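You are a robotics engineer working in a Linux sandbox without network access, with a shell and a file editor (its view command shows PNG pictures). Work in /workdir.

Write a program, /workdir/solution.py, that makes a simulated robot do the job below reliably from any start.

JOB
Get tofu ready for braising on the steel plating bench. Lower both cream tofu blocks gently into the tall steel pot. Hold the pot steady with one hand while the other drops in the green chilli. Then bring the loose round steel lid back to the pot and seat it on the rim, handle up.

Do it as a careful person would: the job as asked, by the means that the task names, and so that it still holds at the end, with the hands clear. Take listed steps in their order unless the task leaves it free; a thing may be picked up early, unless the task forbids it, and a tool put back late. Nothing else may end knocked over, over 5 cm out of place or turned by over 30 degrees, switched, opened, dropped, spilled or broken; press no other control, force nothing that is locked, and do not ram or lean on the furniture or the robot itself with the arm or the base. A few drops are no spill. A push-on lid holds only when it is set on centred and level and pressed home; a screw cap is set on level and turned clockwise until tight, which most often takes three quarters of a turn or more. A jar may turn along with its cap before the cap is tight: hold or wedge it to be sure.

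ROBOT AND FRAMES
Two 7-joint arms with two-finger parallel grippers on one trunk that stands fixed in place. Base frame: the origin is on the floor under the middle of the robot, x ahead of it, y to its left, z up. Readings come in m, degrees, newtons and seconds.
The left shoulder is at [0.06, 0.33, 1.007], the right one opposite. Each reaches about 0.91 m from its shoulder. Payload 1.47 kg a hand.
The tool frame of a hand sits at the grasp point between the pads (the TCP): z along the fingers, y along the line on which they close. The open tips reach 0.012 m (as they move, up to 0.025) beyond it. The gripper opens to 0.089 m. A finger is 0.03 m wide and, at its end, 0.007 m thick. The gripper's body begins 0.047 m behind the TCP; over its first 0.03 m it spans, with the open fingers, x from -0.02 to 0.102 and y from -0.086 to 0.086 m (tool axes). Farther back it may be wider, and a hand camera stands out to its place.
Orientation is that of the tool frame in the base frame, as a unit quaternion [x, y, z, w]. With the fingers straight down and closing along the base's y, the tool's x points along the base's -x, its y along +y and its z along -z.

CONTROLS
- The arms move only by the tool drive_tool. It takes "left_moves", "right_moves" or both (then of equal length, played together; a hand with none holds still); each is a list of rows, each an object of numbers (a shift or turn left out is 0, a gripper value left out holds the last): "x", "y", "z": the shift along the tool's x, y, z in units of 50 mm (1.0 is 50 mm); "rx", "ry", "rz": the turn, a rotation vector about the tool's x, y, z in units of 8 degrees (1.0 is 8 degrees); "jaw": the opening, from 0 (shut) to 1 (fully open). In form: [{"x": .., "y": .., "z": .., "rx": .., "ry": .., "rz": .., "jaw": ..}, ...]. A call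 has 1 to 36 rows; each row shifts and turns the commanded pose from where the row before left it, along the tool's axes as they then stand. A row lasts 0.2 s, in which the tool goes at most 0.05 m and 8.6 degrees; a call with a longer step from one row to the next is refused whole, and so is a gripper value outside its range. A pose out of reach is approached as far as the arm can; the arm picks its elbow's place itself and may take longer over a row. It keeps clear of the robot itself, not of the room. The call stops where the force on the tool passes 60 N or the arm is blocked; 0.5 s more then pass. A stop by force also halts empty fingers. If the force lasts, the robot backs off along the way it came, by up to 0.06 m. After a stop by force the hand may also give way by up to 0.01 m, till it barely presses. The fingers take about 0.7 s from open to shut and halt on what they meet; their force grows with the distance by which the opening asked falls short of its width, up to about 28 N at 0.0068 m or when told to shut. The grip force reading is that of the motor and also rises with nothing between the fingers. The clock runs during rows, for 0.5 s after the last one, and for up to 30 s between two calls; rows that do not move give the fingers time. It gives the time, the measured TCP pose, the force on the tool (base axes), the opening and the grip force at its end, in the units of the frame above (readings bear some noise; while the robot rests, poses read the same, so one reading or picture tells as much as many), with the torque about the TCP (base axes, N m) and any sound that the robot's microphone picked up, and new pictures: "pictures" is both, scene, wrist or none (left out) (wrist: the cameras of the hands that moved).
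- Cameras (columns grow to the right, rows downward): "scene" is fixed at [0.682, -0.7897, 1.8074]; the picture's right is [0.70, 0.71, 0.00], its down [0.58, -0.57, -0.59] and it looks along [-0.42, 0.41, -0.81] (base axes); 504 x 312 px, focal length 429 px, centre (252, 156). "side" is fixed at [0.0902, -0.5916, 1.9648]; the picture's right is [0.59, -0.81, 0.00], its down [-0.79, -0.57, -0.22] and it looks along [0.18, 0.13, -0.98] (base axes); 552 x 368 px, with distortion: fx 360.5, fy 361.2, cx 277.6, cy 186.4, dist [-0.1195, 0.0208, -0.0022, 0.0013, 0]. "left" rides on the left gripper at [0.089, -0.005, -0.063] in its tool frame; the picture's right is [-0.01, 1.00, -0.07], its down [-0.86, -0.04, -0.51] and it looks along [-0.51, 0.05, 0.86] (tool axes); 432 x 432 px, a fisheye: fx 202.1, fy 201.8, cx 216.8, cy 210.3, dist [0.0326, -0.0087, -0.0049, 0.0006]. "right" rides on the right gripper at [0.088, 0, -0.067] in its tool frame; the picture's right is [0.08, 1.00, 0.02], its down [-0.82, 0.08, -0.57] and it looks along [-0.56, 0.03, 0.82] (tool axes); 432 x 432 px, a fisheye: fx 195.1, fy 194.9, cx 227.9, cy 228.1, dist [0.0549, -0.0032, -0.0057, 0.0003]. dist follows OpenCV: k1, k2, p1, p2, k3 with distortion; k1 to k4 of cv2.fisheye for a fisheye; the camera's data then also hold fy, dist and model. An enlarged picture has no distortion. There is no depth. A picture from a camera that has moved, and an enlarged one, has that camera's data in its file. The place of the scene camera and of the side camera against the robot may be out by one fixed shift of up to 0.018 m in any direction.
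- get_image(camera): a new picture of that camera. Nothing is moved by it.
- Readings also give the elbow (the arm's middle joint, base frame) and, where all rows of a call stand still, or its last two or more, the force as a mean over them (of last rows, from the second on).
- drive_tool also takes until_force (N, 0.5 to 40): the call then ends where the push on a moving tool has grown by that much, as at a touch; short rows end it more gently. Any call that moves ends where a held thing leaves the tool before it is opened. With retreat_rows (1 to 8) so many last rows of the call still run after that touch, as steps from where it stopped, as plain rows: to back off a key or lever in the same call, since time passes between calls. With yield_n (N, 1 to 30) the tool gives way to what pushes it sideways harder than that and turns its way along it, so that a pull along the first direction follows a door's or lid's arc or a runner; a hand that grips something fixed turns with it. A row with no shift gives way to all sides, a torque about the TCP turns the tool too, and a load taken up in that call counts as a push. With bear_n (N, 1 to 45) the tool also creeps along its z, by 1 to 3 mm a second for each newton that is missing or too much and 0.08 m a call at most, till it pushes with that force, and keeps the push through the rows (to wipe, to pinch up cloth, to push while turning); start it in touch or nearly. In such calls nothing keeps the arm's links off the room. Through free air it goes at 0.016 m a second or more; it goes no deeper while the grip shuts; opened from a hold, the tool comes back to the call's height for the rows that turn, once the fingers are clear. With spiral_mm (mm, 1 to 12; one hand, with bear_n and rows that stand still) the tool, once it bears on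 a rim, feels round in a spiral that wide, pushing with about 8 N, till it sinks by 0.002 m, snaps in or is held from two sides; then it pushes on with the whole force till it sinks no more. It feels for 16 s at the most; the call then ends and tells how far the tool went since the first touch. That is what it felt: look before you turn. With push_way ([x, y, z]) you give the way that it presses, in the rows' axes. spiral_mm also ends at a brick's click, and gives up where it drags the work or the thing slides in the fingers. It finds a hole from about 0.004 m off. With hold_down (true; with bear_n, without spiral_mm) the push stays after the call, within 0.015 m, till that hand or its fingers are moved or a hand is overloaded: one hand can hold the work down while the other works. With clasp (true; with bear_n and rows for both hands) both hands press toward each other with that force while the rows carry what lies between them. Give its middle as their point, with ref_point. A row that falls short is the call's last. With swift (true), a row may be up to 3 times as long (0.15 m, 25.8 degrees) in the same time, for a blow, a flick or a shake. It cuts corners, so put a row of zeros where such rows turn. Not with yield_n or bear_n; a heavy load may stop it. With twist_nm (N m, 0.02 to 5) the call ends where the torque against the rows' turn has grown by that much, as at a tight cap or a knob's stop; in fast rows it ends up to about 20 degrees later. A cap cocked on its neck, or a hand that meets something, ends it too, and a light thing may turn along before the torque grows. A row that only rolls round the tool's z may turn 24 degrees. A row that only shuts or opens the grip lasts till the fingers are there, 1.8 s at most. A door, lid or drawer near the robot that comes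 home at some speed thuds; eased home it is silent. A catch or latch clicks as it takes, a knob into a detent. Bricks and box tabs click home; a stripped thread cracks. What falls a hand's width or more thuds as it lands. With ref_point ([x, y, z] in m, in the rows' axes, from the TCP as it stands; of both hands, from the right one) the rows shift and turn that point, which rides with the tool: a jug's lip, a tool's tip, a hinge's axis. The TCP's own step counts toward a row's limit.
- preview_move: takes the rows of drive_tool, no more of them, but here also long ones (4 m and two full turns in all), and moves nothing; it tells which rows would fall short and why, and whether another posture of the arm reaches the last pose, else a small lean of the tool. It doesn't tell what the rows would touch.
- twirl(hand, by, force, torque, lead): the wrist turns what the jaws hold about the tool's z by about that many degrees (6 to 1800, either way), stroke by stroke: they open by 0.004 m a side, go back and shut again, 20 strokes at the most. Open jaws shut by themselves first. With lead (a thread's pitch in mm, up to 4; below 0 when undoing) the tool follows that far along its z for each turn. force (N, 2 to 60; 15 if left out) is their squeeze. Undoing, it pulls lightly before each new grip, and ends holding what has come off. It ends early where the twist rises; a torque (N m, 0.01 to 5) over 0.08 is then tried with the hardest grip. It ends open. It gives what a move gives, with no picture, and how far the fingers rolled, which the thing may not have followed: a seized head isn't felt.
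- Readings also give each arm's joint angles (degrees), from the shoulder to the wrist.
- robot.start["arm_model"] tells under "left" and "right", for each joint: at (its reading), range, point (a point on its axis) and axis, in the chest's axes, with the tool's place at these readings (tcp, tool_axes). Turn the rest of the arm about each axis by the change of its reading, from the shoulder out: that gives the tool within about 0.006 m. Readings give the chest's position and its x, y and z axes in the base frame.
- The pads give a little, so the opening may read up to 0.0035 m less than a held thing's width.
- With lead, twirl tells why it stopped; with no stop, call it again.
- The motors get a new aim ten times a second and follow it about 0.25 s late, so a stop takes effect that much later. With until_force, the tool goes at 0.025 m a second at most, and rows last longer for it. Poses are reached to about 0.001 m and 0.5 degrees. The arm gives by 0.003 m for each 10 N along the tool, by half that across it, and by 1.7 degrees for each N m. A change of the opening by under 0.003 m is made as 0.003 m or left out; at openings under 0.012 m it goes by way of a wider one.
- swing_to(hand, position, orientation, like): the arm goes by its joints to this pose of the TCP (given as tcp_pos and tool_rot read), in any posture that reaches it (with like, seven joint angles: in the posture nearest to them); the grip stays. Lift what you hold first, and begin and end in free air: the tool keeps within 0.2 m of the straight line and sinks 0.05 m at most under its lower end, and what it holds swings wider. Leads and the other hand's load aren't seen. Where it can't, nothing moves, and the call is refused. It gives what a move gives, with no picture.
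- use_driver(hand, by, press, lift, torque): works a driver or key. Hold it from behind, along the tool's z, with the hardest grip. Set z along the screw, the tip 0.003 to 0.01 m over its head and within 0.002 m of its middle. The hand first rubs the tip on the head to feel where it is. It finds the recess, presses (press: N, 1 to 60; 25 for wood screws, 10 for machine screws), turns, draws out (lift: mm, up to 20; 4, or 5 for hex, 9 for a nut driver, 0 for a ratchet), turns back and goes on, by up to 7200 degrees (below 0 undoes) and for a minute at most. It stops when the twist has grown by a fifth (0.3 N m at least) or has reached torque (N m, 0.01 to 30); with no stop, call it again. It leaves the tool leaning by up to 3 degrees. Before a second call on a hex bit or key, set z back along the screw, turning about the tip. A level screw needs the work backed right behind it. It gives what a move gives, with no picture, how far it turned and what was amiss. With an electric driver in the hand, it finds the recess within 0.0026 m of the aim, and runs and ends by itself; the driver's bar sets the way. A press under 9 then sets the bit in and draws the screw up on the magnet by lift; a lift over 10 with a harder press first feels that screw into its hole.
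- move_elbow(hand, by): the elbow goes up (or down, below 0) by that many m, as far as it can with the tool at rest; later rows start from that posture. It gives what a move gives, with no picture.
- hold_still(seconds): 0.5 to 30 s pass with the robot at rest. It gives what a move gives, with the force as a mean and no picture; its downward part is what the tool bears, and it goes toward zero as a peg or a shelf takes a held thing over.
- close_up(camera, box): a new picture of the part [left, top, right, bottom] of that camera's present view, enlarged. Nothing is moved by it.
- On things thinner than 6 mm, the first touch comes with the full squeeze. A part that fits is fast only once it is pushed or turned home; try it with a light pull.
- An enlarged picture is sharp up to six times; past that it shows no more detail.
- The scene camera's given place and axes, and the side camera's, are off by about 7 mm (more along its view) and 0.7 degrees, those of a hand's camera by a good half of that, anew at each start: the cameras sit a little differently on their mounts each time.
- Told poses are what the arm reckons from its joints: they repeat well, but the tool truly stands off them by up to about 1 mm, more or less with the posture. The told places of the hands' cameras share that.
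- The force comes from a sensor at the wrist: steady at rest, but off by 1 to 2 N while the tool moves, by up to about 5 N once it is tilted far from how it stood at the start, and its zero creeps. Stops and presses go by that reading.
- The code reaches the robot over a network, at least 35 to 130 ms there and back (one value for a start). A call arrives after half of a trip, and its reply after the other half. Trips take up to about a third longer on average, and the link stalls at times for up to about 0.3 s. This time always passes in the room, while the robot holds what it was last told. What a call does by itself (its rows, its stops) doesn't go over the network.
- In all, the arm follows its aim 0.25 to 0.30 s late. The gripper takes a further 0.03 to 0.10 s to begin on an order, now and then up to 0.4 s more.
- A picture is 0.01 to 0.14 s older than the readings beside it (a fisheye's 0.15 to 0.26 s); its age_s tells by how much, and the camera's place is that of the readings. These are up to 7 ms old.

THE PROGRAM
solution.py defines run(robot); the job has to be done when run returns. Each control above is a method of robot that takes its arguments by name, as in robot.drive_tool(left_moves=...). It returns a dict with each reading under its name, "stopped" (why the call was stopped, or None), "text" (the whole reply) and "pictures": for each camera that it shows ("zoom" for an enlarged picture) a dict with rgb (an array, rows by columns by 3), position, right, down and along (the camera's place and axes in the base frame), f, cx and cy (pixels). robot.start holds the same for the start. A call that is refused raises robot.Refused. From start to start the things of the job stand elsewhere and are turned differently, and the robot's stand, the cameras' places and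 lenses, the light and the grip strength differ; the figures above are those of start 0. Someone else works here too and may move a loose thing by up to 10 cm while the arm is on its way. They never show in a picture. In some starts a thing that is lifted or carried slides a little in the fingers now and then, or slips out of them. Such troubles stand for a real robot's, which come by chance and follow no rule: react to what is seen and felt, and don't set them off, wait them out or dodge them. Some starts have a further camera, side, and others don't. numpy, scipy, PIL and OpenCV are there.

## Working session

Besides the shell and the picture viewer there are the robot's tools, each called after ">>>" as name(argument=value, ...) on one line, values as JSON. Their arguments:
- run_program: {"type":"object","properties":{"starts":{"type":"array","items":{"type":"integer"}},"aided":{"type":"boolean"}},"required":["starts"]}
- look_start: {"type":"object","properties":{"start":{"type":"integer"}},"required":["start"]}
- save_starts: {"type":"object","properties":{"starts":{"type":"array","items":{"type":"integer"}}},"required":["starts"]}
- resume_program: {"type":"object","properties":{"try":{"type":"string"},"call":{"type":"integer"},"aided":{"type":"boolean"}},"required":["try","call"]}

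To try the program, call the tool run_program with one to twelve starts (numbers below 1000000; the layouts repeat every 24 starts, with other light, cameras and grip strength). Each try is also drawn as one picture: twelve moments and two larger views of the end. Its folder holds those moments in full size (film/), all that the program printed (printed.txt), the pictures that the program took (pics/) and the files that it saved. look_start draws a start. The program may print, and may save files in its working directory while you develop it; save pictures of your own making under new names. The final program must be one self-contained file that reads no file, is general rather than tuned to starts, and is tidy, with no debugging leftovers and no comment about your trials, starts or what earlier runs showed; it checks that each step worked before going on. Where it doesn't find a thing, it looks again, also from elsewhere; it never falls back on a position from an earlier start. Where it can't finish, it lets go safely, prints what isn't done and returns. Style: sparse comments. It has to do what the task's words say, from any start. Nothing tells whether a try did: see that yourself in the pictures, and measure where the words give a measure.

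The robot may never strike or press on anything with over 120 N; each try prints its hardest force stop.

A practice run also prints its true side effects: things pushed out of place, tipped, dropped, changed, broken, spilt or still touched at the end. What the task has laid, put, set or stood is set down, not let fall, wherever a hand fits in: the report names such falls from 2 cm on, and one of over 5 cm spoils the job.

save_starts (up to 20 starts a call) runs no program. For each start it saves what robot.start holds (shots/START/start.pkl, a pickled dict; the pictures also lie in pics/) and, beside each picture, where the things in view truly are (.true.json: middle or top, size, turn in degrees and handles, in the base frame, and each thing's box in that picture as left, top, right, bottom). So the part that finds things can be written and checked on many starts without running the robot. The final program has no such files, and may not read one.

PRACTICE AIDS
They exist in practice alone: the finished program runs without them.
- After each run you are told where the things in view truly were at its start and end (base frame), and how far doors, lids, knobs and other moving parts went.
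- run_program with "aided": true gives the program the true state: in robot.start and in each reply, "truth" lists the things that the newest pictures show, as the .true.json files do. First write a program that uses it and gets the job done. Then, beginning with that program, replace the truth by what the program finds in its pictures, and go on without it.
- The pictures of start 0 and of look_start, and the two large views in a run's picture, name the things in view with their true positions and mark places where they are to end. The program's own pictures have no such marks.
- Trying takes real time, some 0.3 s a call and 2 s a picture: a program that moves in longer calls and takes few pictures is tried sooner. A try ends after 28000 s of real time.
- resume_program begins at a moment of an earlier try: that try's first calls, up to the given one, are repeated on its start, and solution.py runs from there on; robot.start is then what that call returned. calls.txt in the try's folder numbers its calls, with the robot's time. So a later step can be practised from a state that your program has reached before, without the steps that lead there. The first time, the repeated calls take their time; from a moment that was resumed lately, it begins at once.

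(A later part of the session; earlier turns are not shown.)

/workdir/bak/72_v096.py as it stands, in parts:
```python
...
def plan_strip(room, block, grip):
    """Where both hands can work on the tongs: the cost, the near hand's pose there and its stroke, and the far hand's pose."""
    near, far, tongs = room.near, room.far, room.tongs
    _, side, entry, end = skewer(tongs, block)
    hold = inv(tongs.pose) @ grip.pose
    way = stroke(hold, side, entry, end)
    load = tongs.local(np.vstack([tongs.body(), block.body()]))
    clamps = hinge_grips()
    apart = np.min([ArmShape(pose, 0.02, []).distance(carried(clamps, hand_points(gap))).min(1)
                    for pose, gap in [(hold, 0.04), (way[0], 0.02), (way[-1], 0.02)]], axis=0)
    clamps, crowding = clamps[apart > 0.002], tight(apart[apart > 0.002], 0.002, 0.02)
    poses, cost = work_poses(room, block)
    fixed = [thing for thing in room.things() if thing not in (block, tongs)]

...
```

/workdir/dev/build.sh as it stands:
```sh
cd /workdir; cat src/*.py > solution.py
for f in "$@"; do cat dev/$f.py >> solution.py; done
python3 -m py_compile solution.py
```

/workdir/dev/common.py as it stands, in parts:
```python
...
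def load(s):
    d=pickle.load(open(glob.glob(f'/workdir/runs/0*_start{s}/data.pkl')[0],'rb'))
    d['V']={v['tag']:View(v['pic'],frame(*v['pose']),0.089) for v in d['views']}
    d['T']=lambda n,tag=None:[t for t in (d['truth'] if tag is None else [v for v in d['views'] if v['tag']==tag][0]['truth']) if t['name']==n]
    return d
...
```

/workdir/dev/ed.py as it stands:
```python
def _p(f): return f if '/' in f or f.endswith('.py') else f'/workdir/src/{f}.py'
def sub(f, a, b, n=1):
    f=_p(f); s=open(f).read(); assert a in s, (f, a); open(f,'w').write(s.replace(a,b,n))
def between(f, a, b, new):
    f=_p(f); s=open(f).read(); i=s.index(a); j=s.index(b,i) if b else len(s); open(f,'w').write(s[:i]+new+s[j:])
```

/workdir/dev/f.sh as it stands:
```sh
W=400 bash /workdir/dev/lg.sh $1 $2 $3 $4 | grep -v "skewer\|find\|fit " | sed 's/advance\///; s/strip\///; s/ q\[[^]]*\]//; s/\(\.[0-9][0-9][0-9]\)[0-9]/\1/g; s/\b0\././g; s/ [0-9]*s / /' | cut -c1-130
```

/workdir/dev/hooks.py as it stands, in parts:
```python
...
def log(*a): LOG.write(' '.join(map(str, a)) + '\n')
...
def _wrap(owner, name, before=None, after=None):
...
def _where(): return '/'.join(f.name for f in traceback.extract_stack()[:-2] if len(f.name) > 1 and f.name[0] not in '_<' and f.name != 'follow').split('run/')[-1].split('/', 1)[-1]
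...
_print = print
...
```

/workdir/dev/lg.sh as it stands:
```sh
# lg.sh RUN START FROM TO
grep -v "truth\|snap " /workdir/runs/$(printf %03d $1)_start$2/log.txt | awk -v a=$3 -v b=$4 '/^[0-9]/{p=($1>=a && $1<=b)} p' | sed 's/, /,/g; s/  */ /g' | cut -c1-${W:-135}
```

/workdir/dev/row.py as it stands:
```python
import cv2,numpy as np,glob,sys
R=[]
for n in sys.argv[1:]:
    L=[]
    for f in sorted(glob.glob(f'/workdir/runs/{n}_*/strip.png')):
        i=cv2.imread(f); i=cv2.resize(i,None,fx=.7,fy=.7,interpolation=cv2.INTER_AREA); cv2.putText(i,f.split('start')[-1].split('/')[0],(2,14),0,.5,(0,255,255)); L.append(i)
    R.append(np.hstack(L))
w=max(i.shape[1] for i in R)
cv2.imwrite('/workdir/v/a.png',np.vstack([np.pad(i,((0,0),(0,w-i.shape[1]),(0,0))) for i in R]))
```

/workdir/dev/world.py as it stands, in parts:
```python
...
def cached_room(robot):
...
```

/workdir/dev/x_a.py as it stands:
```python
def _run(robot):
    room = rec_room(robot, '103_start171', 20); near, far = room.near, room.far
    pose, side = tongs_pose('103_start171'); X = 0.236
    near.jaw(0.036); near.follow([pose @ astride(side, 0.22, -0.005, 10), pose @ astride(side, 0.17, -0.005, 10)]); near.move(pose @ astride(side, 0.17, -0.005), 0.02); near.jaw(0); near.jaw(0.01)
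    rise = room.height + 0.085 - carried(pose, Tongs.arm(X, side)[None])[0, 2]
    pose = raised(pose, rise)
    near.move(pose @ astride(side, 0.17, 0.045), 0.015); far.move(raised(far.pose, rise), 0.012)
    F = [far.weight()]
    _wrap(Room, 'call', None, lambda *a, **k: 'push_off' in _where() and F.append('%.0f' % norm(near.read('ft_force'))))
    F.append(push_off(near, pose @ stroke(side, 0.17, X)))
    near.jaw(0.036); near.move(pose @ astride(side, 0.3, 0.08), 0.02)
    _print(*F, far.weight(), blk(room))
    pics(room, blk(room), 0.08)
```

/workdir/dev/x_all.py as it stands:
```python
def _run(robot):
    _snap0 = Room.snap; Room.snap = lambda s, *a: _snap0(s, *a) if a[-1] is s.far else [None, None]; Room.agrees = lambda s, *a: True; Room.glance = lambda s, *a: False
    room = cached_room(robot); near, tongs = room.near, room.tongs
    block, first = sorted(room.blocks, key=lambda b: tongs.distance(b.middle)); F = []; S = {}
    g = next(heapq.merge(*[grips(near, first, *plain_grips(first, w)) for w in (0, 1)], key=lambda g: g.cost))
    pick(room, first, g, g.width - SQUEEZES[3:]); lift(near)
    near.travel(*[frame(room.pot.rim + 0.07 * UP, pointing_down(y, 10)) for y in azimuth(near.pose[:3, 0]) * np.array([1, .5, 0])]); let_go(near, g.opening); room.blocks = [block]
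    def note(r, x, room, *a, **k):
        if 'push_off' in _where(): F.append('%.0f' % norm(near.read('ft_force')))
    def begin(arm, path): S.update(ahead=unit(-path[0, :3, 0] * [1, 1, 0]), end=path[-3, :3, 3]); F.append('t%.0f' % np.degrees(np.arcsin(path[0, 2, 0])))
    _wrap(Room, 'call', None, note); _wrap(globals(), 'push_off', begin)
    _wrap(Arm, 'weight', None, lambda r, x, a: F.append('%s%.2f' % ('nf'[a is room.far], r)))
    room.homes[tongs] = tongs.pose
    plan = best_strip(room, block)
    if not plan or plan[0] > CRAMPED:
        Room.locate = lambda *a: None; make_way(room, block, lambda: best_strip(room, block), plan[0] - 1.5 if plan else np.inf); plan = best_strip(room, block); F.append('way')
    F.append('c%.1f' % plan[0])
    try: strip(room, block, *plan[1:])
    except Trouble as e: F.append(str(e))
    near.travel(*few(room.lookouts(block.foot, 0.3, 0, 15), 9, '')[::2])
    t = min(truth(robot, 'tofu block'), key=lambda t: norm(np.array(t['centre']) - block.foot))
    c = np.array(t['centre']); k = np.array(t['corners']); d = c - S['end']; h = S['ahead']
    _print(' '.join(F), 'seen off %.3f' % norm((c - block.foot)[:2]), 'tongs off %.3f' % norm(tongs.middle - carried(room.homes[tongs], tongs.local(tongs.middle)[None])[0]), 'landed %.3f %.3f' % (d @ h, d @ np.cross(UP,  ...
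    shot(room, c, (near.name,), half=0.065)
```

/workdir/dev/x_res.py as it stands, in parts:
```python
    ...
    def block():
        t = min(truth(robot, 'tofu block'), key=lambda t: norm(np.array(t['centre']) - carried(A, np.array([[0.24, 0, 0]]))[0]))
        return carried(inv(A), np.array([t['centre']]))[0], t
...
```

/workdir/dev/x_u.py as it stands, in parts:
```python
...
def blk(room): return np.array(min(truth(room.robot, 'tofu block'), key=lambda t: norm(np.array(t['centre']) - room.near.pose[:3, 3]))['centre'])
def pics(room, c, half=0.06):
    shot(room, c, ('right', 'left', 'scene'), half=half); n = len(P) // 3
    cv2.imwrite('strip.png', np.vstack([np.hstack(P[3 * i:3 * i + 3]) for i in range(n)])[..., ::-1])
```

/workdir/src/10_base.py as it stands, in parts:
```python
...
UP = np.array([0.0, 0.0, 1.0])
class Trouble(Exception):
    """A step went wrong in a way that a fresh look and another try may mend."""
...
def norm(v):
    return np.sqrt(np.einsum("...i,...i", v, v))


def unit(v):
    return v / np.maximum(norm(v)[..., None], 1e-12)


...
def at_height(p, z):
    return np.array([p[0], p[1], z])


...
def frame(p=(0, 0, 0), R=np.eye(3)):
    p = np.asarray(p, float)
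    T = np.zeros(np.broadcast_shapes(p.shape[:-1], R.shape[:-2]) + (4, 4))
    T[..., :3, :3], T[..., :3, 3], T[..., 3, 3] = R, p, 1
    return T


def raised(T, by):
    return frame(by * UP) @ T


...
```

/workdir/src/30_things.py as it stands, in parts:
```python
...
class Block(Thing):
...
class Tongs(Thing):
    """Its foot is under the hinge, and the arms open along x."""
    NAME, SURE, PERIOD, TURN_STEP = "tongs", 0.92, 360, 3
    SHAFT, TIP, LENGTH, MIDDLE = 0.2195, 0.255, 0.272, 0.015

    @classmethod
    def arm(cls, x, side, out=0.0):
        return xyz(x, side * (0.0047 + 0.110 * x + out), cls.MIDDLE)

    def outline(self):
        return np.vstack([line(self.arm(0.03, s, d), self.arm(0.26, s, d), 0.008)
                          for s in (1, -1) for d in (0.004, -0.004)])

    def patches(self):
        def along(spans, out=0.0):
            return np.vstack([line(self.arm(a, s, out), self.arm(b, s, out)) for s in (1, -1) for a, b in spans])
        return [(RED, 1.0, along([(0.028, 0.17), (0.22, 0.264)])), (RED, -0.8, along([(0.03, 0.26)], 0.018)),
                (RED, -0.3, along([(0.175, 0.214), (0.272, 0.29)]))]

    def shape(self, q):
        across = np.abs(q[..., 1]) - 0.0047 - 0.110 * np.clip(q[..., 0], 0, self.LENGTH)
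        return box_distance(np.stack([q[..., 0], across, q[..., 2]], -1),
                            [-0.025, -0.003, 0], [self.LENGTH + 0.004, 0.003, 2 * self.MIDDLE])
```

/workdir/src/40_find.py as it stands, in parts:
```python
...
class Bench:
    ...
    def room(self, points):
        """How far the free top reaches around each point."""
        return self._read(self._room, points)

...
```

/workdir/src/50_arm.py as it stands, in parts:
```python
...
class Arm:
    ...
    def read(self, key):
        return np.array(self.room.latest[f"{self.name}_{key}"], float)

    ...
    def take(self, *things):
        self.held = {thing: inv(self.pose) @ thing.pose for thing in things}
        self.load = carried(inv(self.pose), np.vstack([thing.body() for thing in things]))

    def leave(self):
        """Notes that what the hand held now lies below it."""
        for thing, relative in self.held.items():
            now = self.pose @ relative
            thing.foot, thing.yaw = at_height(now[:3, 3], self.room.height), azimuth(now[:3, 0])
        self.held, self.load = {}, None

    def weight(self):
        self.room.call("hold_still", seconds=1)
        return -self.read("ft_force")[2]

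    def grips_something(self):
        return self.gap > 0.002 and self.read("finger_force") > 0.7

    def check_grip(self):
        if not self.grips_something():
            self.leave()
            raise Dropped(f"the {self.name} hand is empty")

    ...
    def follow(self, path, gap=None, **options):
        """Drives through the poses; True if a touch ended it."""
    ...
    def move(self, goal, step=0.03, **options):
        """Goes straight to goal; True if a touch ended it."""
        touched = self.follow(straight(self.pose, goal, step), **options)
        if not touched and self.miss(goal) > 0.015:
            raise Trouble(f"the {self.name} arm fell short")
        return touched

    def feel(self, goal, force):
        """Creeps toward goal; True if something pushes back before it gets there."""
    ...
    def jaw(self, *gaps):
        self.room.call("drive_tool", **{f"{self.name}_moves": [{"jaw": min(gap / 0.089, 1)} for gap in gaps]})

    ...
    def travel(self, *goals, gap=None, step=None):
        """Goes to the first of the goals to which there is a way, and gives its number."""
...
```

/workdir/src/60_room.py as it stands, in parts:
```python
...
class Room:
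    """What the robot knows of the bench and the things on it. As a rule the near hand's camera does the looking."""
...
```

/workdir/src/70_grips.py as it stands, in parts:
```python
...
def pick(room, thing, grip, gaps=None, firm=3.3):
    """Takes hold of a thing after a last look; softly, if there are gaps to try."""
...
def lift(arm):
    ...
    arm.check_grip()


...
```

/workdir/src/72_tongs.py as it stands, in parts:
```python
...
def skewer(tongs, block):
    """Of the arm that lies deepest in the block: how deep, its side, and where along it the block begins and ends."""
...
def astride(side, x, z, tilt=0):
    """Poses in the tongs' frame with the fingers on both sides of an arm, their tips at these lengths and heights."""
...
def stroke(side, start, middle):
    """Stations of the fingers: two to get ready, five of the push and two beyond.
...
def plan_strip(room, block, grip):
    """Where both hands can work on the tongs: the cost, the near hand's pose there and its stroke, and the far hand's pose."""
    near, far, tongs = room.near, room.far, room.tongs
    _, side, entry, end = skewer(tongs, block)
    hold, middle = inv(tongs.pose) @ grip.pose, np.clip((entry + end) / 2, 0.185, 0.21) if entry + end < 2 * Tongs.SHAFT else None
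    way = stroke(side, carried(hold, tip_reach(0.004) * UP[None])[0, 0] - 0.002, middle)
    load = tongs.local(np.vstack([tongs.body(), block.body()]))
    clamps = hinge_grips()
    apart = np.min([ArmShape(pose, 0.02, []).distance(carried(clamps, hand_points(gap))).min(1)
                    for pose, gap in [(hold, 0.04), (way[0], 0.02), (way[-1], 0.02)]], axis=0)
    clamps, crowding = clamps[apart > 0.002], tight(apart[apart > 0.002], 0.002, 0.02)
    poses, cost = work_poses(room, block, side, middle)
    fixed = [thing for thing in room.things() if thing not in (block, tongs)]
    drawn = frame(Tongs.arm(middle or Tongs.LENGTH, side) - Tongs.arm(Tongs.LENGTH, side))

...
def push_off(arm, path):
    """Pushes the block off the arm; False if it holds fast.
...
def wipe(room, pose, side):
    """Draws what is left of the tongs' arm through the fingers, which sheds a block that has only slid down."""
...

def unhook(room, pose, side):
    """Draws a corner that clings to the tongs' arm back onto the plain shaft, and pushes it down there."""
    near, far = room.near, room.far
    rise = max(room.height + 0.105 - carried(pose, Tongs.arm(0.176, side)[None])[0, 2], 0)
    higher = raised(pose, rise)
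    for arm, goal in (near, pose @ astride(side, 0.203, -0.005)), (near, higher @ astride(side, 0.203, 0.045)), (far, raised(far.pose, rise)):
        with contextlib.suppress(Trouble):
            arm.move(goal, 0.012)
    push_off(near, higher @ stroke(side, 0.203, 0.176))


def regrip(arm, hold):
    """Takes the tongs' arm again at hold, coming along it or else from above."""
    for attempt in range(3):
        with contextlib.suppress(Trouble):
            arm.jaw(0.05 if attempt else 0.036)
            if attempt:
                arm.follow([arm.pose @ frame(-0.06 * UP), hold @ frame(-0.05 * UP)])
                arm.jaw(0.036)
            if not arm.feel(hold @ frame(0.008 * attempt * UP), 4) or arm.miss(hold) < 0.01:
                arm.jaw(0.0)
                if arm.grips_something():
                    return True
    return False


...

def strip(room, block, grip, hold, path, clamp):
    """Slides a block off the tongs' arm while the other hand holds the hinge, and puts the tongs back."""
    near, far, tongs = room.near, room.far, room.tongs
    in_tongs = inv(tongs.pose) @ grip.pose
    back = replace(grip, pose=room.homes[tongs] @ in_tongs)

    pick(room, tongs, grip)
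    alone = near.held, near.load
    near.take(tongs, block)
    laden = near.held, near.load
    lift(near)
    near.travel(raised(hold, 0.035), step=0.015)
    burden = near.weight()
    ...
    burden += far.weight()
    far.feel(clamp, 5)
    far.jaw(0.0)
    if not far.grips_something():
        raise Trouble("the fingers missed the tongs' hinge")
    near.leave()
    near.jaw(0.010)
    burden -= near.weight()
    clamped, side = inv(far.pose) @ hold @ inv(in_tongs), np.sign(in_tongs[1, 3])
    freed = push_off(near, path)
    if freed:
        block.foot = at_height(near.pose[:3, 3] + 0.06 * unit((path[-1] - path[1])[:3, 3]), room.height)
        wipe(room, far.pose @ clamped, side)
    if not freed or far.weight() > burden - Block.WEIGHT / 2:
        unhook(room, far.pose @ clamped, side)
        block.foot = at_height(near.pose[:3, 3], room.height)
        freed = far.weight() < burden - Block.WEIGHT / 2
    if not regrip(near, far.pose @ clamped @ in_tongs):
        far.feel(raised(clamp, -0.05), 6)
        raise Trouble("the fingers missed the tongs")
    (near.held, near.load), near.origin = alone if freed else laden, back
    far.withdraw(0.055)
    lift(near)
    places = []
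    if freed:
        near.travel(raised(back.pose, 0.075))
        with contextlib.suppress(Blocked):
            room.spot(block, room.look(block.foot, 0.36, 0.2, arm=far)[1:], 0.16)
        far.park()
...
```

View /workdir/runs/110_start171/strip.png

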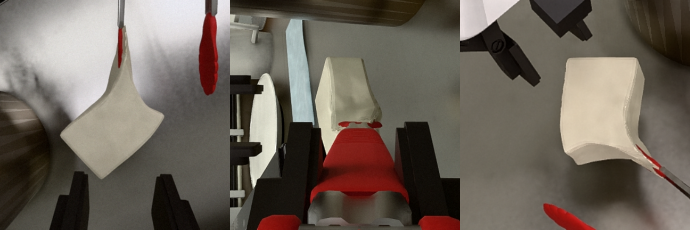

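```bash
cd /workdir; sed -i 's/X = 0.236/X = 0.262/' dev/x_a.py; bash dev/build.sh hooks x_var x_rec x_u x_a
```

```text
(no output)
```

>>> resume_program(try="103_start171", call=137, aided=true)

```text
start 171: the program ran to its end; ended at 312 s after 36 calls; force stops 0; side effects: tongs was pushed out of place; tongs is still touched; tongs/arm is still touched; picture: runs/111_start171/film.png
truly, at the start (base frame, m): tofu block middle [0.557, -0.275, 0.833]; soup pot middle [0.424, -0.371, 0.908], turned 125.0 degrees; tofu block middle [0.644, -0.175, 0.833]; chilli middle [0.56, -0.065, 0.828], turned 129.0 degrees; pot lid middle [0.262, -0.527, 0.838], turned 159.0 degrees
truly, at the end (base frame, m): soup pot middle [0.424, -0.371, 0.908], turned 125.0 degrees; tofu block middle [0.542, -0.262, 0.887]; chilli middle [0.56, -0.065, 0.828], turned 129.0 degrees; pot lid middle [0.262, -0.527, 0.838], turned 159.0 degrees; tongs middle [0.535, -0.123, 0.946], turned -63.0 degrees; induction plate heat dial middle [0.685, -0.386, 0.855], turned to 210.0 degrees (shut 210.0, open 0.0); side plate middle [0.736, 0.074, 0.853], turned 115.0 degrees; side plate middle [0.736, 0.073, 0.842], turned -103.0 degrees; side plate middle [0.738, 0.073, 0.832], turned 110.0 degrees; induction plate middle [0.87, -0.441, 0.851], turned -131.0 degrees; bench cloth middle [0.632, -0.619, 0.82], its own corners [[0.729, -0.571, 0.819], [0.728, -0.572, 0.821], [0.594, -0.718, 0.821], [0.597, -0.719, 0.819]], 53% lying open; sizzle plate middle [0.885, -0.455, 0.901], turned 139.0 degrees; side plate middle [0.599, -0.217, 0.587], turned -175.0 degrees; side plate middle [0.599, -0.218, 0.576], turned -63.0 degrees; side plate middle [0.599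, -0.217, 0.565], turned -123.0 degrees; side plate middle [0.599, -0.217, 0.554], turned 56.0 degrees
truly, parts that move: induction plate heat dial turns from 210 (shut) to 0 (open) degrees: 210 at the start, 210 to 210 on the way, 210 at the end
1.2 6 7 8 8 10 10 9 10 False 1.2 [ 0.542 -0.262  0.887]
```

View /workdir/runs/111_start171/strip.png

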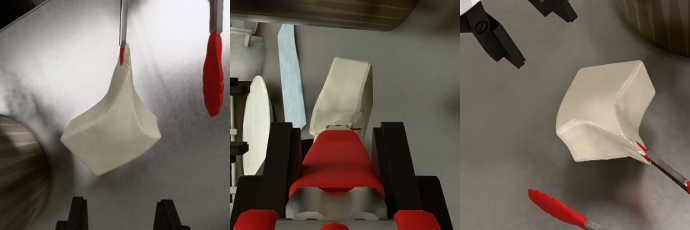

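```bash
cd /workdir; cat > dev/e_.py <<'E'
from ed import *
sub('72_tongs', "hold, middle = inv(tongs.pose) @ grip.pose, np.clip((entry + end) / 2, 0.185, 0.21) if entry + end < 2 * Tongs.SHAFT else None",
 "hold = inv(tongs.pose) @ grip.pose\n    middle = np.clip(min(end, Tongs.PADDLE) - (end - entry) / 2, 0.185, 0.21) if entry < Tongs.SHAFT else None")
sub('30_things', "SHAFT, TIP, LENGTH, MIDDLE = 0.2195, 0.255", "SHAFT, PADDLE, TIP, LENGTH, MIDDLE = 0.224, 0.23, 0.255")
between('72_tongs', "def unhook", "def regrip", '''def push_back(room, pose, side, start):
    """Slides a block from the paddle up onto the shaft, by feeding the tongs' arm between the fingers."""
    near, far, clamp = room.near, room.far, room.far.pose
    over, stop = pose @ astride(side, Tongs.PADDLE + 0.013, np.array([0.05, -0.003]))
    near.move(start, 0.015, gap=0.016)
    far.move(pose @ frame(Tongs.arm(0, side) - Tongs.arm(0.075, side)) @ inv(pose) @ clamp, 0.015)
    near.follow([over, stop])
    far.move(clamp, 0.015)
    with contextlib.suppress(Dropped):
        near.move(over, 0.015)
    near.jaw(0.010)


''')
sub('72_tongs', '''    freed = push_off(near, path)
''', '''    if on_paddle and entry < Tongs.SHAFT:
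        push_back(room, far.pose @ clamped, side, path[0])
    freed = push_off(near, path)
''')
sub('72_tongs', '''    if not freed or far.weight() > burden - Block.WEIGHT / 2:
        unhook(room, far.pose @ clamped, side)
''', '''    if freed and far.weight() > burden - Block.WEIGHT / 2:
        push_off(near, far.pose @ clamped @ stroke(side, 0.26, 0.176))
''')
sub('72_tongs', "clamped, side = inv(far.pose) @ hold @ inv(in_tongs), np.sign(in_tongs[1, 3])", "clamped = inv(far.pose) @ hold @ inv(in_tongs)")
sub('72_tongs', "    in_tongs = inv(tongs.pose) @ grip.pose\n", "    _, side, entry, end = skewer(tongs, block)\n    on_paddle = end > Tongs.PADDLE + 0.012\n    in_tongs = inv(tongs.pose) @ grip.pose\n")
sub('/workdir/dev/x_all.py', "if 'push_off' in _where()", "if 'push_' in _where()")
sub('/workdir/dev/x_all.py', "key=lambda t: norm(np.array(t['centre']) - block.foot))", "key=lambda t: -norm(np.array(t['centre']) - room.pot.foot))")
E
cd dev; python3 e_.py; cd ..; bash dev/build.sh hooks world x_var x_all
```

```text
(no output)
```

>>> run_program(starts=[123,134], aided=true)

```text
start 123: the program ran to its end; ended at 169 s after 69 calls; force stops 0; side effects: none; picture: runs/112_start123/film.png
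truly, at the start (base frame, m): tofu block middle [0.557, -0.275, 0.833]; soup pot middle [0.424, -0.371, 0.908], turned 125.0 degrees; tofu block middle [0.644, -0.175, 0.833]; chilli middle [0.56, -0.065, 0.828], turned 129.0 degrees; pot lid middle [0.262, -0.527, 0.838], turned 159.0 degrees
truly, at the end (base frame, m): tofu block middle [0.386, -0.359, 0.849]; soup pot middle [0.376, -0.371, 0.908], turned 124.0 degrees; tofu block middle [0.519, -0.248, 0.834]; chilli middle [0.56, -0.065, 0.828], turned 129.0 degrees; pot lid middle [0.262, -0.527, 0.838], turned 159.0 degrees; induction plate heat dial middle [0.685, -0.386, 0.855], turned to 210.0 degrees (shut 210.0, open 0.0); tongs middle [0.746, -0.21, 0.833], turned -167.0 degrees
truly, parts that move: induction plate heat dial turns from 210 (shut) to 0 (open) degrees: 210 at the start, 210 to 210 on the way, 210 at the end
way c4.8 n2.30 f0.30 n0.30 0 0 0 2 1 1 t48 0 1 28 8 1 f1.50 seen off 0.003 tongs off 0.001 landed -0.033 -0.023 sides [68. 48. 68. 48.] top 0.039

start 134: the program ran to its end; ended at 129 s after 60 calls; force stops 0; side effects: none; picture: runs/112_start134/film.png
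truly, at the start (base frame, m): tofu block middle [0.565, -0.299, 0.827]; soup pot middle [0.384, -0.392, 0.902], turned -111.0 degrees; tofu block middle [0.648, -0.2, 0.829]; chilli middle [0.588, -0.092, 0.822], turned -142.0 degrees; pot lid middle [0.12, -0.682, 0.832], turned 57.0 degrees
truly, at the end (base frame, m): tofu block middle [0.37, -0.366, 0.833]; soup pot middle [0.384, -0.392, 0.902], turned -111.0 degrees; tofu block middle [0.555, -0.434, 0.827]; chilli middle [0.588, -0.092, 0.822], turned -142.0 degrees; pot lid middle [0.12, -0.682, 0.832], turned 57.0 degrees; induction plate heat dial middle [0.692, -0.41, 0.849], turned to 210.0 degrees (shut 210.0, open 0.0); bench cloth middle [0.639, -0.642, 0.814], its own corners [[0.736, -0.595, 0.813], [0.735, -0.596, 0.815], [0.601, -0.741, 0.815], [0.604, -0.743, 0.813]], 53% lying open; takeaway tray middle [0.399, -0.694, 0.836], turned -136.0 degrees; takeaway tray middle [0.399, -0.694, 0.83], turned -136.0 degrees; fried spring roll middle [0.528, -0.827, 0.827], turned 136.0 degrees; sizzle plate middle [0.892, -0.479, 0.896], turned 139.0 degrees; induction plate middle [0.877, -0.466, 0.845], turned -131.0 degrees; side plate middle [0.774, -0.721, 0.826], turned 139.0 degrees; fried spring roll middle [0.506, -0.852, 0.827], turned 139.0 degrees; fried roll tray middle [0.506, -0.852, 0.822], turned 139.0 degrees; tongs middle [0.763, -0.196, 0.827], turned -147.0 degrees
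truly, parts that move: induction plate heat dial turns from 210 (shut) to 0 (open) degrees: 210 at the start, 210 to 210 on the way, 210 at the end
c2.8 n1.20 f-0.10 n-1.20 2 2 2 2 1 2 t54 2 2 3 f1.20 seen off 0.003 tongs off 0.001 landed 0.069 0.011 sides [48. 68. 48. 67.] top 0.031
```

```bash
cd /workdir; python3 dev/row.py 112; for s in 123 134; do bash dev/f.sh 112 $s 0 400 | grep "push_\|wipe" | cut -c1-130; done
```

```text
32 push_back/move r[.551,-.288,.964] F[-.1,-.1,-.3] g15.9/.0 
33 push_back/move l[.543,-.131,1.052] F[-.2,.7,-2.6] g18.1/20.8 
34 push_back r[.547,-.322,.856] F[-.1,-.1,-.2] g15.9/.1 
35 push_back/move l[.547,-.183,.998] F[.4,1.4,-1.5] g18.1/21.1 
36 push_back/move r[.555,-.360,.891] F[-.5,-.1,-.3] g15.9/.0 
37 push_back/jaw r[.555,-.360,.891] F[-.7,-.1,-.4] g10.0/.0 
38 push_off/move r[.551,-.287,.964] F[-.2,.1,-.4] g10.0/.1 
39 push_off/move r[.553,-.327,.922] F[-.4,.1,-.4] g10.0/.1 
40 push_off r[.549,-.299,.894] F[2.7,-19.5,20.3] g14.1/9.6 
41 push_off r[.539,-.263,.87] F[-1.4,-2.7,7.3] g10.7/1.8 
42 push_off r[.540,-.274,.870] F[-.5,.3,1.3] g10.0/.1 the held thing left the tool
43 wipe/move l[.544,-.138,1.045] F[-.3,.1,-1.8] g18.1/20.9 
25 push_back/move r[.559,-.388,.944] F[1.4,.9,.9] g16.0/.1 
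26 push_back/move l[.580,-.235,1.066] F[-.3,-.5,-2.2] g18.0/28.2 
27 push_back r[.550,-.400,.850] F[1.4,.4,.7] g16.0/.0 
28 push_back/move l[.574,-.278,1.006] F[.4,1.2,-.1] g18.0/27.7 
29 push_back/move r[.553,-.443,.882] F[.7,.9,.6] g16.0/.0 
30 push_back/jaw r[.554,-.443,.881] F[1.4,.8,.9] g10.0/.1 
31 push_off/move r[.559,-.389,.946] F[1.5,.6,.9] g10.0/.1 
32 push_off/move r[.556,-.415,.910] F[1.6,.8,.9] g10.0/.1 
33 push_off r[.554,-.363,.875] F[1.0,.1,3.2] g10.0/.0 
34 wipe/move l[.579,-.244,1.056] F[-.6,-1.2,-.6] g18.0/27.7 
```

View /workdir/v/a.png

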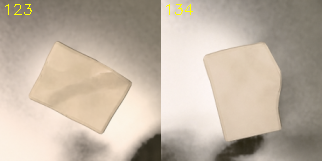

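>>> run_program(starts=[133,124,120], aided=true)

```text
start 133: the program ran to its end; ended at 48 s after 17 calls; force stops 0; side effects: none; picture: runs/113_start133/film.png
truly, at the start (base frame, m): tofu block middle [0.549, -0.29, 0.831]; soup pot middle [0.422, -0.47, 0.906], turned -57.0 degrees; tofu block middle [0.632, -0.193, 0.832]; chilli middle [0.596, -0.1, 0.826], turned 159.0 degrees; pot lid middle [0.188, -0.627, 0.836], turned -142.0 degrees
truly, at the end (base frame, m): tofu block middle [0.41, -0.444, 0.837]; soup pot middle [0.422, -0.47, 0.906], turned -57.0 degrees; tofu block middle [0.635, -0.193, 0.831]; chilli middle [0.596, -0.1, 0.826], turned 159.0 degrees; pot lid middle [0.188, -0.627, 0.836], turned -142.0 degrees; tongs middle [0.739, -0.207, 0.831], turned -171.0 degrees; induction plate heat dial middle [0.677, -0.4, 0.853], turned to 210.0 degrees (shut 210.0, open 0.0); side plate middle [0.743, 0.11, 0.851], turned 177.0 degrees; side plate middle [0.743, 0.109, 0.84], turned -41.0 degrees; side plate middle [0.744, 0.11, 0.829], turned 172.0 degrees; sizzle board middle [0.93, -0.002, 0.924], turned 172.0 degrees; sizzle board middle [0.929, -0.001, 0.9], turned 171.0 degrees; induction plate middle [0.863, -0.454, 0.848], turned -131.0 degrees; sizzle plate middle [0.879, -0.467, 0.899], turned 139.0 degrees; sizzle board middle [0.93, -0.003, 0.876], turned 171.0 degrees; sizzle board middle [0.929, -0.002, 0.852], turned 171.0 degrees
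truly, parts that move: induction plate heat dial turns from 210 (shut) to 0 (open) degrees: 210 at the start, 210 to 210 on the way, 210 at the end
KeyError: 'end'

start 124: the program ran to its end; ended at 137 s after 59 calls; force stops 0; side effects: tongs tipped; tongs on the floor; tofu on the floor; tongs was pushed out of place; picture: runs/113_start124/film.png
truly, at the start (base frame, m): tofu block middle [0.57, -0.334, 0.831]; soup pot middle [0.435, -0.393, 0.906], turned -39.0 degrees; tofu block middle [0.657, -0.238, 0.832]; chilli middle [0.671, -0.092, 0.826], turned -168.0 degrees; pot lid middle [0.208, -0.606, 0.836], turned -66.0 degrees
truly, at the end (base frame, m): tofu block middle [0.337, -0.5, 0.837]; soup pot middle [0.359, -0.47, 0.906], turned -38.0 degrees; tofu block middle [0.441, -0.042, 0.016]; chilli middle [0.671, -0.092, 0.826], turned -168.0 degrees; pot lid middle [0.208, -0.606, 0.836], turned -66.0 degrees; induction plate heat dial middle [0.695, -0.447, 0.853], turned to 210.0 degrees (shut 210.0, open 0.0); bench cloth middle [0.639, -0.679, 0.818], its own corners [[0.737, -0.633, 0.817], [0.736, -0.634, 0.819], [0.599, -0.777, 0.819], [0.602, -0.779, 0.817]], 53% lying open; rice bowl middle [0.431, -0.433, 0.628], turned -13.0 degrees; rice bowl middle [0.428, -0.428, 0.614], turned -137.0 degrees; rice bowl middle [0.429, -0.422, 0.6], turned -159.0 degrees
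truly, parts that move: induction plate heat dial turns from 210 (shut) to 0 (open) degrees: 210 at the start, 210 to 210 on the way, 210 at the end
way c2.8 n1.80 f-0.60 n-0.50 0 0 1 11 16 14 t54 32 27 21 15 10 the right hand is empty seen off 0.359 tongs off 0.242 landed -0.347 0.003 sides [56. 69. 50. 66.] top -0.779

start 120: the program ran to its end; ended at 143 s after 59 calls; force stops 0; side effects: none; picture: runs/113_start120/film.png
truly, at the start (base frame, m): tofu block middle [0.524, -0.366, 0.834]; soup pot middle [0.385, -0.459, 0.909], turned 83.0 degrees; tofu block middle [0.623, -0.277, 0.834]; chilli middle [0.562, -0.183, 0.829], turned -128.0 degrees; pot lid middle [0.065, -0.669, 0.839], turned -112.0 degrees
truly, at the end (base frame, m): tofu block middle [0.343, -0.524, 0.849]; soup pot middle [0.332, -0.534, 0.909], turned 84.0 degrees; tofu block middle [0.662, -0.219, 0.834]; chilli middle [0.562, -0.183, 0.829], turned -128.0 degrees; pot lid middle [0.065, -0.669, 0.839], turned -112.0 degrees; tongs middle [0.714, -0.329, 0.834], turned -168.0 degrees; induction plate heat dial middle [0.636, -0.492, 0.855], turned to 210.0 degrees (shut 210.0, open 0.0); side plate middle [0.772, 0.0, 0.854], turned 111.0 degrees; side plate middle [0.772, 0.0, 0.843], turned -107.0 degrees; side plate middle [0.773, -0.001, 0.832], turned 106.0 degrees; sizzle board middle [0.927, -0.18, 0.927], turned 152.0 degrees; sizzle board middle [0.926, -0.179, 0.903], turned 151.0 degrees; sizzle board middle [0.926, -0.18, 0.879], turned 151.0 degrees; sizzle board middle [0.925, -0.18, 0.855], turned 151.0 degrees; sizzle board middle [0.926, -0.179, 0.831], turned 151.0 degrees
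truly, parts that move: induction plate heat dial turns from 210 (shut) to 0 (open) degrees: 210 at the start, 210 to 210 on the way, 210 at the end; microwave time dial turns from 0 (shut) to 330 (open) degrees: 0 at the start, 0 to 0 on the way, 0 at the end
way c6.6 n3.00 f-0.30 n1.00 t59 1 1 1 f1.20 seen off 0.004 tongs off 0.001 landed -0.025 -0.033 sides [48. 68. 46. 67.] top 0.035
```

```bash
cd /workdir; python3 dev/row.py 113
```

```text
(no output)
```

View /workdir/v/a.png

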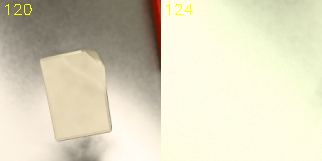

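```bash
cd /workdir; bash dev/f.sh 113 133 13 20 | cut -c1-150;  bash dev/f.sh 113 124 21 56 | cut -c1-150
```

```text
13 pick/feel/move r[.707,-.172,.847] F[-1.2,.0,.6] g21.7/.0 
14 pick/jaw r[.708,-.173,.848] F[-1.4,.0,1.0] g3.8/26.7 
15 lift/move r[.708,-.173,.894] F[-.4,-.1,.3] g0.0/22.6 the held thing left the tool
16 travel r[.563,-.191,1.030] F[-.5,.2,.5] g0.0/22.9 
Traceback (most recent call last):
 File "solution.py",line 2162,in run
 _run(robot)
 ~~~~^^^^^^^
 File "solution.py",line 2234,in _run
 c = np.array(t['centre']); k = np.array(t['corners']); d = c - S['end']; h = S['ahead']
 ~^^^^^^^
KeyError: 'end'

!!! KeyError: 'end'
cpu 7.65056576
21 pick/jaw r[.722,-.204,.846] F[.5,.6,.0] g4.0/23.6 
22 lift/move r[.722,-.204,.891] F[.3,.3,-2.8] g4.0/23.6 
23 travel r[.526,-.375,.956] F[.4,.0,-1.8] g4.0/23.9 
 weight right 1.8
25 move r[.526,-.374,.921] F[.4,.2,-1.7] g4.0/24.1 
26 travel l[.461,-.286,1.042] F[-.3,.2,.5] g54.9/.0 
 weight left -.6
28 feel/move l[.509,-.293,1.009] F[-.4,.1,.6] g54.9/.0 
29 jaw l[.509,-.292,1.009] F[-.9,1.5,.7] g18.0/25.8 
30 jaw r[.525,-.374,.922] F[.3,.2,.5] g9.9/.2 
 weight right -.5
32 push_back/move r[.539,-.400,.95] F[.1,-.3,-.1] g16.1/.2 
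33 push_back/move l[.497,-.248,1.068] F[-.1,-.4,-1.7] g18.0/25.3 
34 push_back r[.535,-.413,.855] F[.1,.1,.6] g16.1/.1 
35 push_back/move l[.511,-.290,1.020] F[-2.8,10.1,10.0] g18.0/26.1 
36 push_back/move r[.551,-.448,.883] F[-.1,-5.8,-14.4] g16.7/2.9 
37 push_back/jaw r[.551,-.448,.883] F[-.6,-5.1,-13.0] g12.7/7.6 
38 push_off/move r[.539,-.412,.945] F[2.0,-19.9,-24.5] g12.7/7.2 
39 push_off/move r[.540,-.412,.941] F[.1,-17.2,-20.7] g12.4/6.5 
40 push_off/move r[.541,-.413,.935] F[-1.4,-12.2,-16.6] g12.4/6.5 
41 push_off/move r[.543,-.416,.930] F[-3.2,-7.4,-12.4] g11.5/5.2 
42 push_off/move r[.543,-.419,.923] F[-4.4,-3.3,-8.1] g11.2/3.6 
43 regrip/jaw r[.544,-.42,.922] F[-3.1,-3.2,-7.6] g35.7/.0 
44 regrip/feel/move r[.542,-.417,.921] F[-.6,-1.7,-4.6] g36.0/.1 TOUCH
45 regrip/jaw r[.543,-.416,.922] F[-.5,-2.3,-4.2] g49.9/.0 
46 regrip r[.556,-.414,.961] F[.2,.6,.5] g49.9/.1 
47 regrip/jaw r[.556,-.414,.961] F[-.1,.0,.5] g36.0/.0 
48 regrip/feel/move r[.543,-.386,.943] F[.6,-1.1,.8] g36.3/.5 TOUCH
49 regrip/feel/move r[.538,-.376,.936] F[.7,-1.7,1.5] g36.3/.3 TOUCH
50 regrip/feel/move r[.536,-.370,.933] F[1.7,-5.0,2.0] g36.3/1.2 
51 regrip/jaw r[.536,-.371,.933] F[1.9,-6.2,3.6] g4.7/15.3 
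52 withdraw/jaw l[.515,-.281,1.011] F[-.6,.0,.4] g55.2/.1 the held thing left the tool
53 withdraw/move l[.465,-.279,1.044] F[-.2,.0,.4] g55.2/.0 
 SOUND heard: thud,thud,thud
54 withdraw/park/travel l[.329,.33,1.247] F[-.7,.0,.1] g55.2/.1 
55 lift/move r[.535,-.367,.977] F[.2,.2,.5] g0.0/.0 
56 travel r[.482,-.376,1.030] F[.4,-.1,.4] g0.0/.1 
cpu 17.72753808
```

View /workdir/runs/113_start124/film.png

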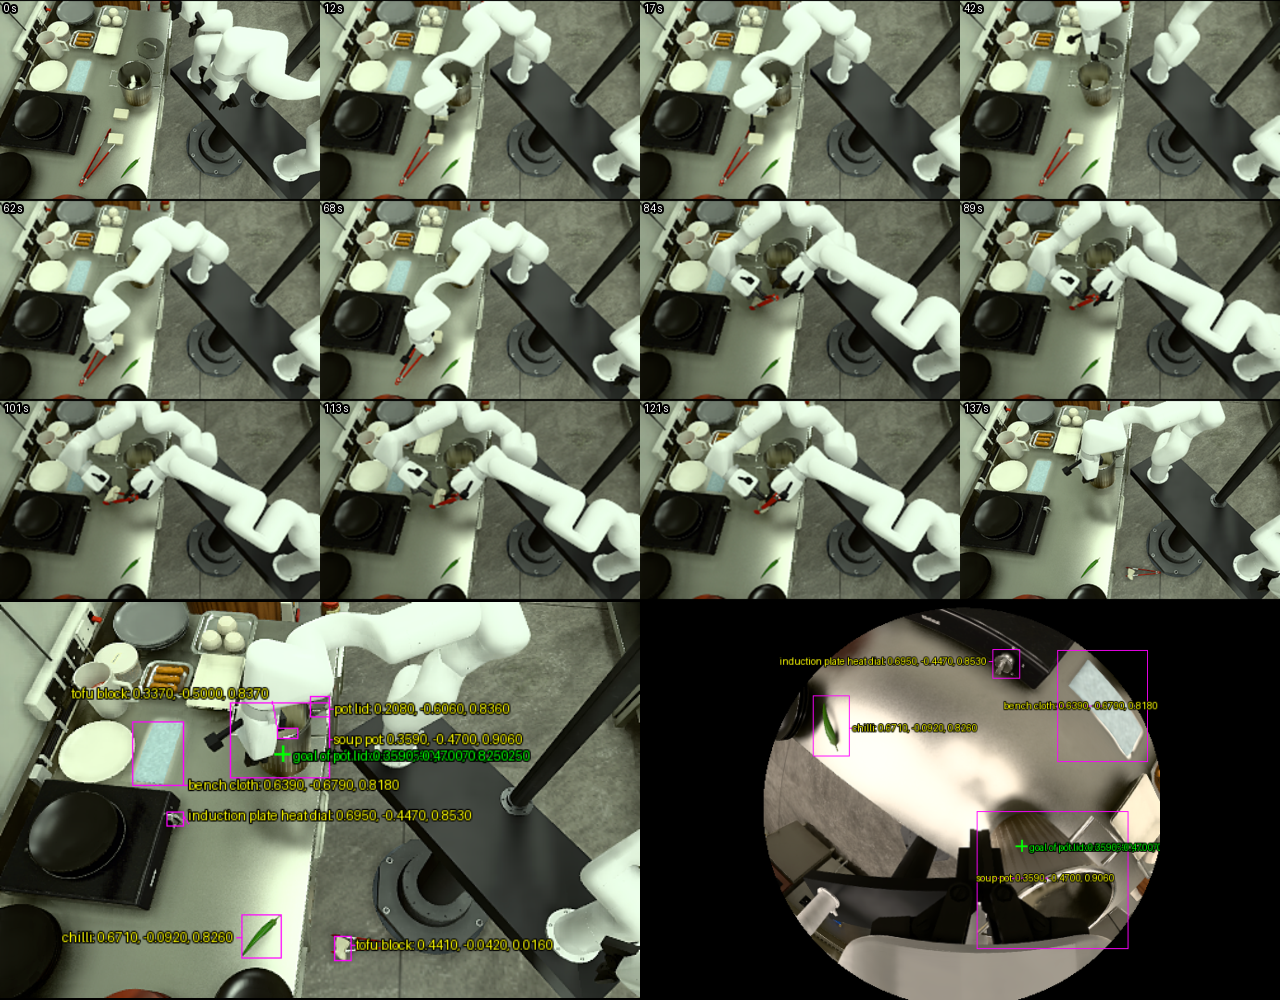

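```bash
cd /workdir; cat > dev/e_.py <<'E'
from ed import *
sub('30_things', "= 0.224, 0.23, 0.255", "= 0.203, 0.23, 0.255")
between('72_tongs', "def push_back", "def regrip", '''def push_back(room, pose, side, start):
    """Slides a block from the paddle up onto the shaft, by feeding the tongs' arm between the fingers."""
    near, far, clamp = room.near, room.far, room.far.pose
    over, stop = pose @ astride(side, Tongs.PADDLE + 0.013, np.array([0.05, -0.003]))
    back = pose[:3, :3] @ (Tongs.arm(0, side) - Tongs.arm(1, side))
    near.move(start, 0.015, gap=0.016)
    far.move(frame(0.075 * back) @ clamp, 0.015)
    near.follow([over, stop])
    far.feel(clamp, 5)
    far.move(frame(0.008 * back) @ far.pose)
    with contextlib.suppress(Dropped):
        near.move(over, 0.015)
    near.move(start, 0.015, gap=0.010)
    far.move(clamp, 0.015)


''')
between('72_tongs', "def strip(", "    (near.held, near.load), near.origin", '''def shed(room, block, pose, path, burden):
    """Works a block off the clamped tongs; True if the far hand then bears that much less."""
    near, far = room.near, room.far
    _, side, entry, end = skewer(room.tongs, block)
    clamped = inv(far.pose) @ pose
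    near.leave()
    near.jaw(0.010)
    burden -= near.weight()
    if entry < Tongs.SHAFT and end > Tongs.PADDLE + 0.012:
        push_back(room, pose, side, path[0])
    for corner in np.array([0.005, -0.02, 0.025]) + min(entry, Tongs.PADDLE + entry - end):
        pushed = push_off(near, path)
        below = at_height(near.pose[:3, 3] + 0.06 * unit((path[-1] - path[1])[:3, 3]), room.height)
        wipe(room, far.pose @ clamped, side)
        change = far.weight() - burden
        if pushed and change < -Block.WEIGHT / 2:
            block.foot = below
            return True
        if entry >= Tongs.SHAFT or abs(change) > 2:
            break
        path = far.pose @ clamped @ stroke(side, 0.26, corner)
    return False


def strip(room, block, grip, hold, path, clamp):
    """Frees a block from the tongs' arm while the other hand holds the hinge, and puts the tongs back."""
    near, far, tongs = room.near, room.far, room.tongs
    in_tongs = inv(tongs.pose) @ grip.pose
    back = replace(grip, pose=room.homes[tongs] @ in_tongs)

    pick(room, tongs, grip)
    alone = near.held, near.load
    near.take(tongs, block)
    laden = near.held, near.load
    lift(near)
    near.travel(raised(hold, 0.035), step=0.015)
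    burden = near.weight()
    near.move(hold, 0.006)
    near.check_grip()
    far.travel(clamp @ frame(-0.06 * UP), gap=0.055)
    burden += far.weight()
    far.feel(clamp, 5)
    far.jaw(0.0)
    if not far.grips_something():
        raise Trouble("the fingers missed the tongs' hinge")
    between = inv(far.pose) @ hold
    freed = False
    with contextlib.suppress(Trouble):
        freed = shed(room, block, hold @ inv(in_tongs), path, burden)
    if not regrip(near, far.pose @ between):
        far.feel(raised(clamp, -0.05), 6)
        raise Trouble("the fingers missed the tongs")
''')
E
cd dev; python3 e_.py; cd ..
cat > dev/x_a.py <<'E'
def _run(robot):
    room = cached_room(robot) if 0 else Room(robot); near, far = room.near, room.far; room.height = 0.829
    r = pickle.load(open('/workdir/runs/104_start132/rec.pkl', 'rb')); F = r['follows']
    side = int(float([l for l in open('/workdir/runs/104_start132/log.txt') if 'skewer' in l][0].replace('[', ' ').split()[2]))
    k = next(k for k in range(len(F) - 2) if [len(F[k + i][2]) for i in range(3)] == [5, 1, 2] and np.allclose(F[k][2][-1], F[k + 1][2][0]))
    pose = F[k][2][0] @ inv(stroke(side, 0.15, 0.189)[2])
    pose = frame(far.pose[:3, 3] - [.490, -.363, .991]) @ pose
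    out = [far.weight()]
    _wrap(Room, 'call', None, lambda *a, **k: 'push_off' in _where() and out.append('%.0f' % norm(near.read('ft_force'))))
    clamped = inv(far.pose) @ pose
    out.append(push_off(near, pose @ stroke(side, 0.26, 0.171)))
    _print(*out, far.weight(), blk(room))
    pics(room, blk(room), 0.08)
E
bash dev/build.sh hooks x_var x_rec x_u x_a
```

```text
(no output)
```

>>> resume_program(try="104_start132", call=34, aided=true)

```text
start 132: the program ran to its end; ended at 120 s after 13 calls; force stops 0; side effects: tongs tipped; tongs was pushed out of place; tongs is still touched; tongs/arm is still touched; picture: runs/114_start132/film.png
truly, at the start (base frame, m): tofu block middle [0.508, -0.411, 0.844]; soup pot middle [0.401, -0.507, 0.919], turned -47.0 degrees; tofu block middle [0.612, -0.323, 0.845]; chilli middle [0.673, -0.225, 0.839], turned -160.0 degrees; pot lid middle [0.1, -0.675, 0.849], turned -179.0 degrees
truly, at the end (base frame, m): tofu block middle [0.337, -0.482, 0.86]; soup pot middle [0.304, -0.51, 0.919], turned -47.0 degrees; tofu block middle [0.4, -0.438, 0.854]; chilli middle [0.673, -0.225, 0.839], turned -160.0 degrees; pot lid middle [0.1, -0.675, 0.849], turned -179.0 degrees; tongs middle [0.518, -0.37, 0.981], turned -80.0 degrees; induction plate heat dial middle [0.618, -0.539, 0.866], turned to 210.0 degrees (shut 210.0, open 0.0); bench cloth middle [0.533, -0.762, 0.831], its own corners [[0.636, -0.729, 0.83], [0.635, -0.729, 0.832], [0.482, -0.855, 0.832], [0.484, -0.857, 0.83]], 53% lying open; induction plate middle [0.794, -0.62, 0.862], turned -139.0 degrees; side plate middle [0.751, -0.065, 0.864], turned 169.0 degrees; sizzle plate middle [0.807, -0.636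, 0.912], turned 131.0 degrees; side plate middle [0.751, -0.065, 0.853], turned -50.0 degrees; side plate middle [0.752, -0.065, 0.842], turned 164.0 degrees
truly, parts that move: induction plate heat dial turns from 210 (shut) to 0 (open) degrees: 210 at the start, 210 to 210 on the way, 210 at the end
2.6 1 True 1.6 [ 0.4   -0.438  0.854]
```

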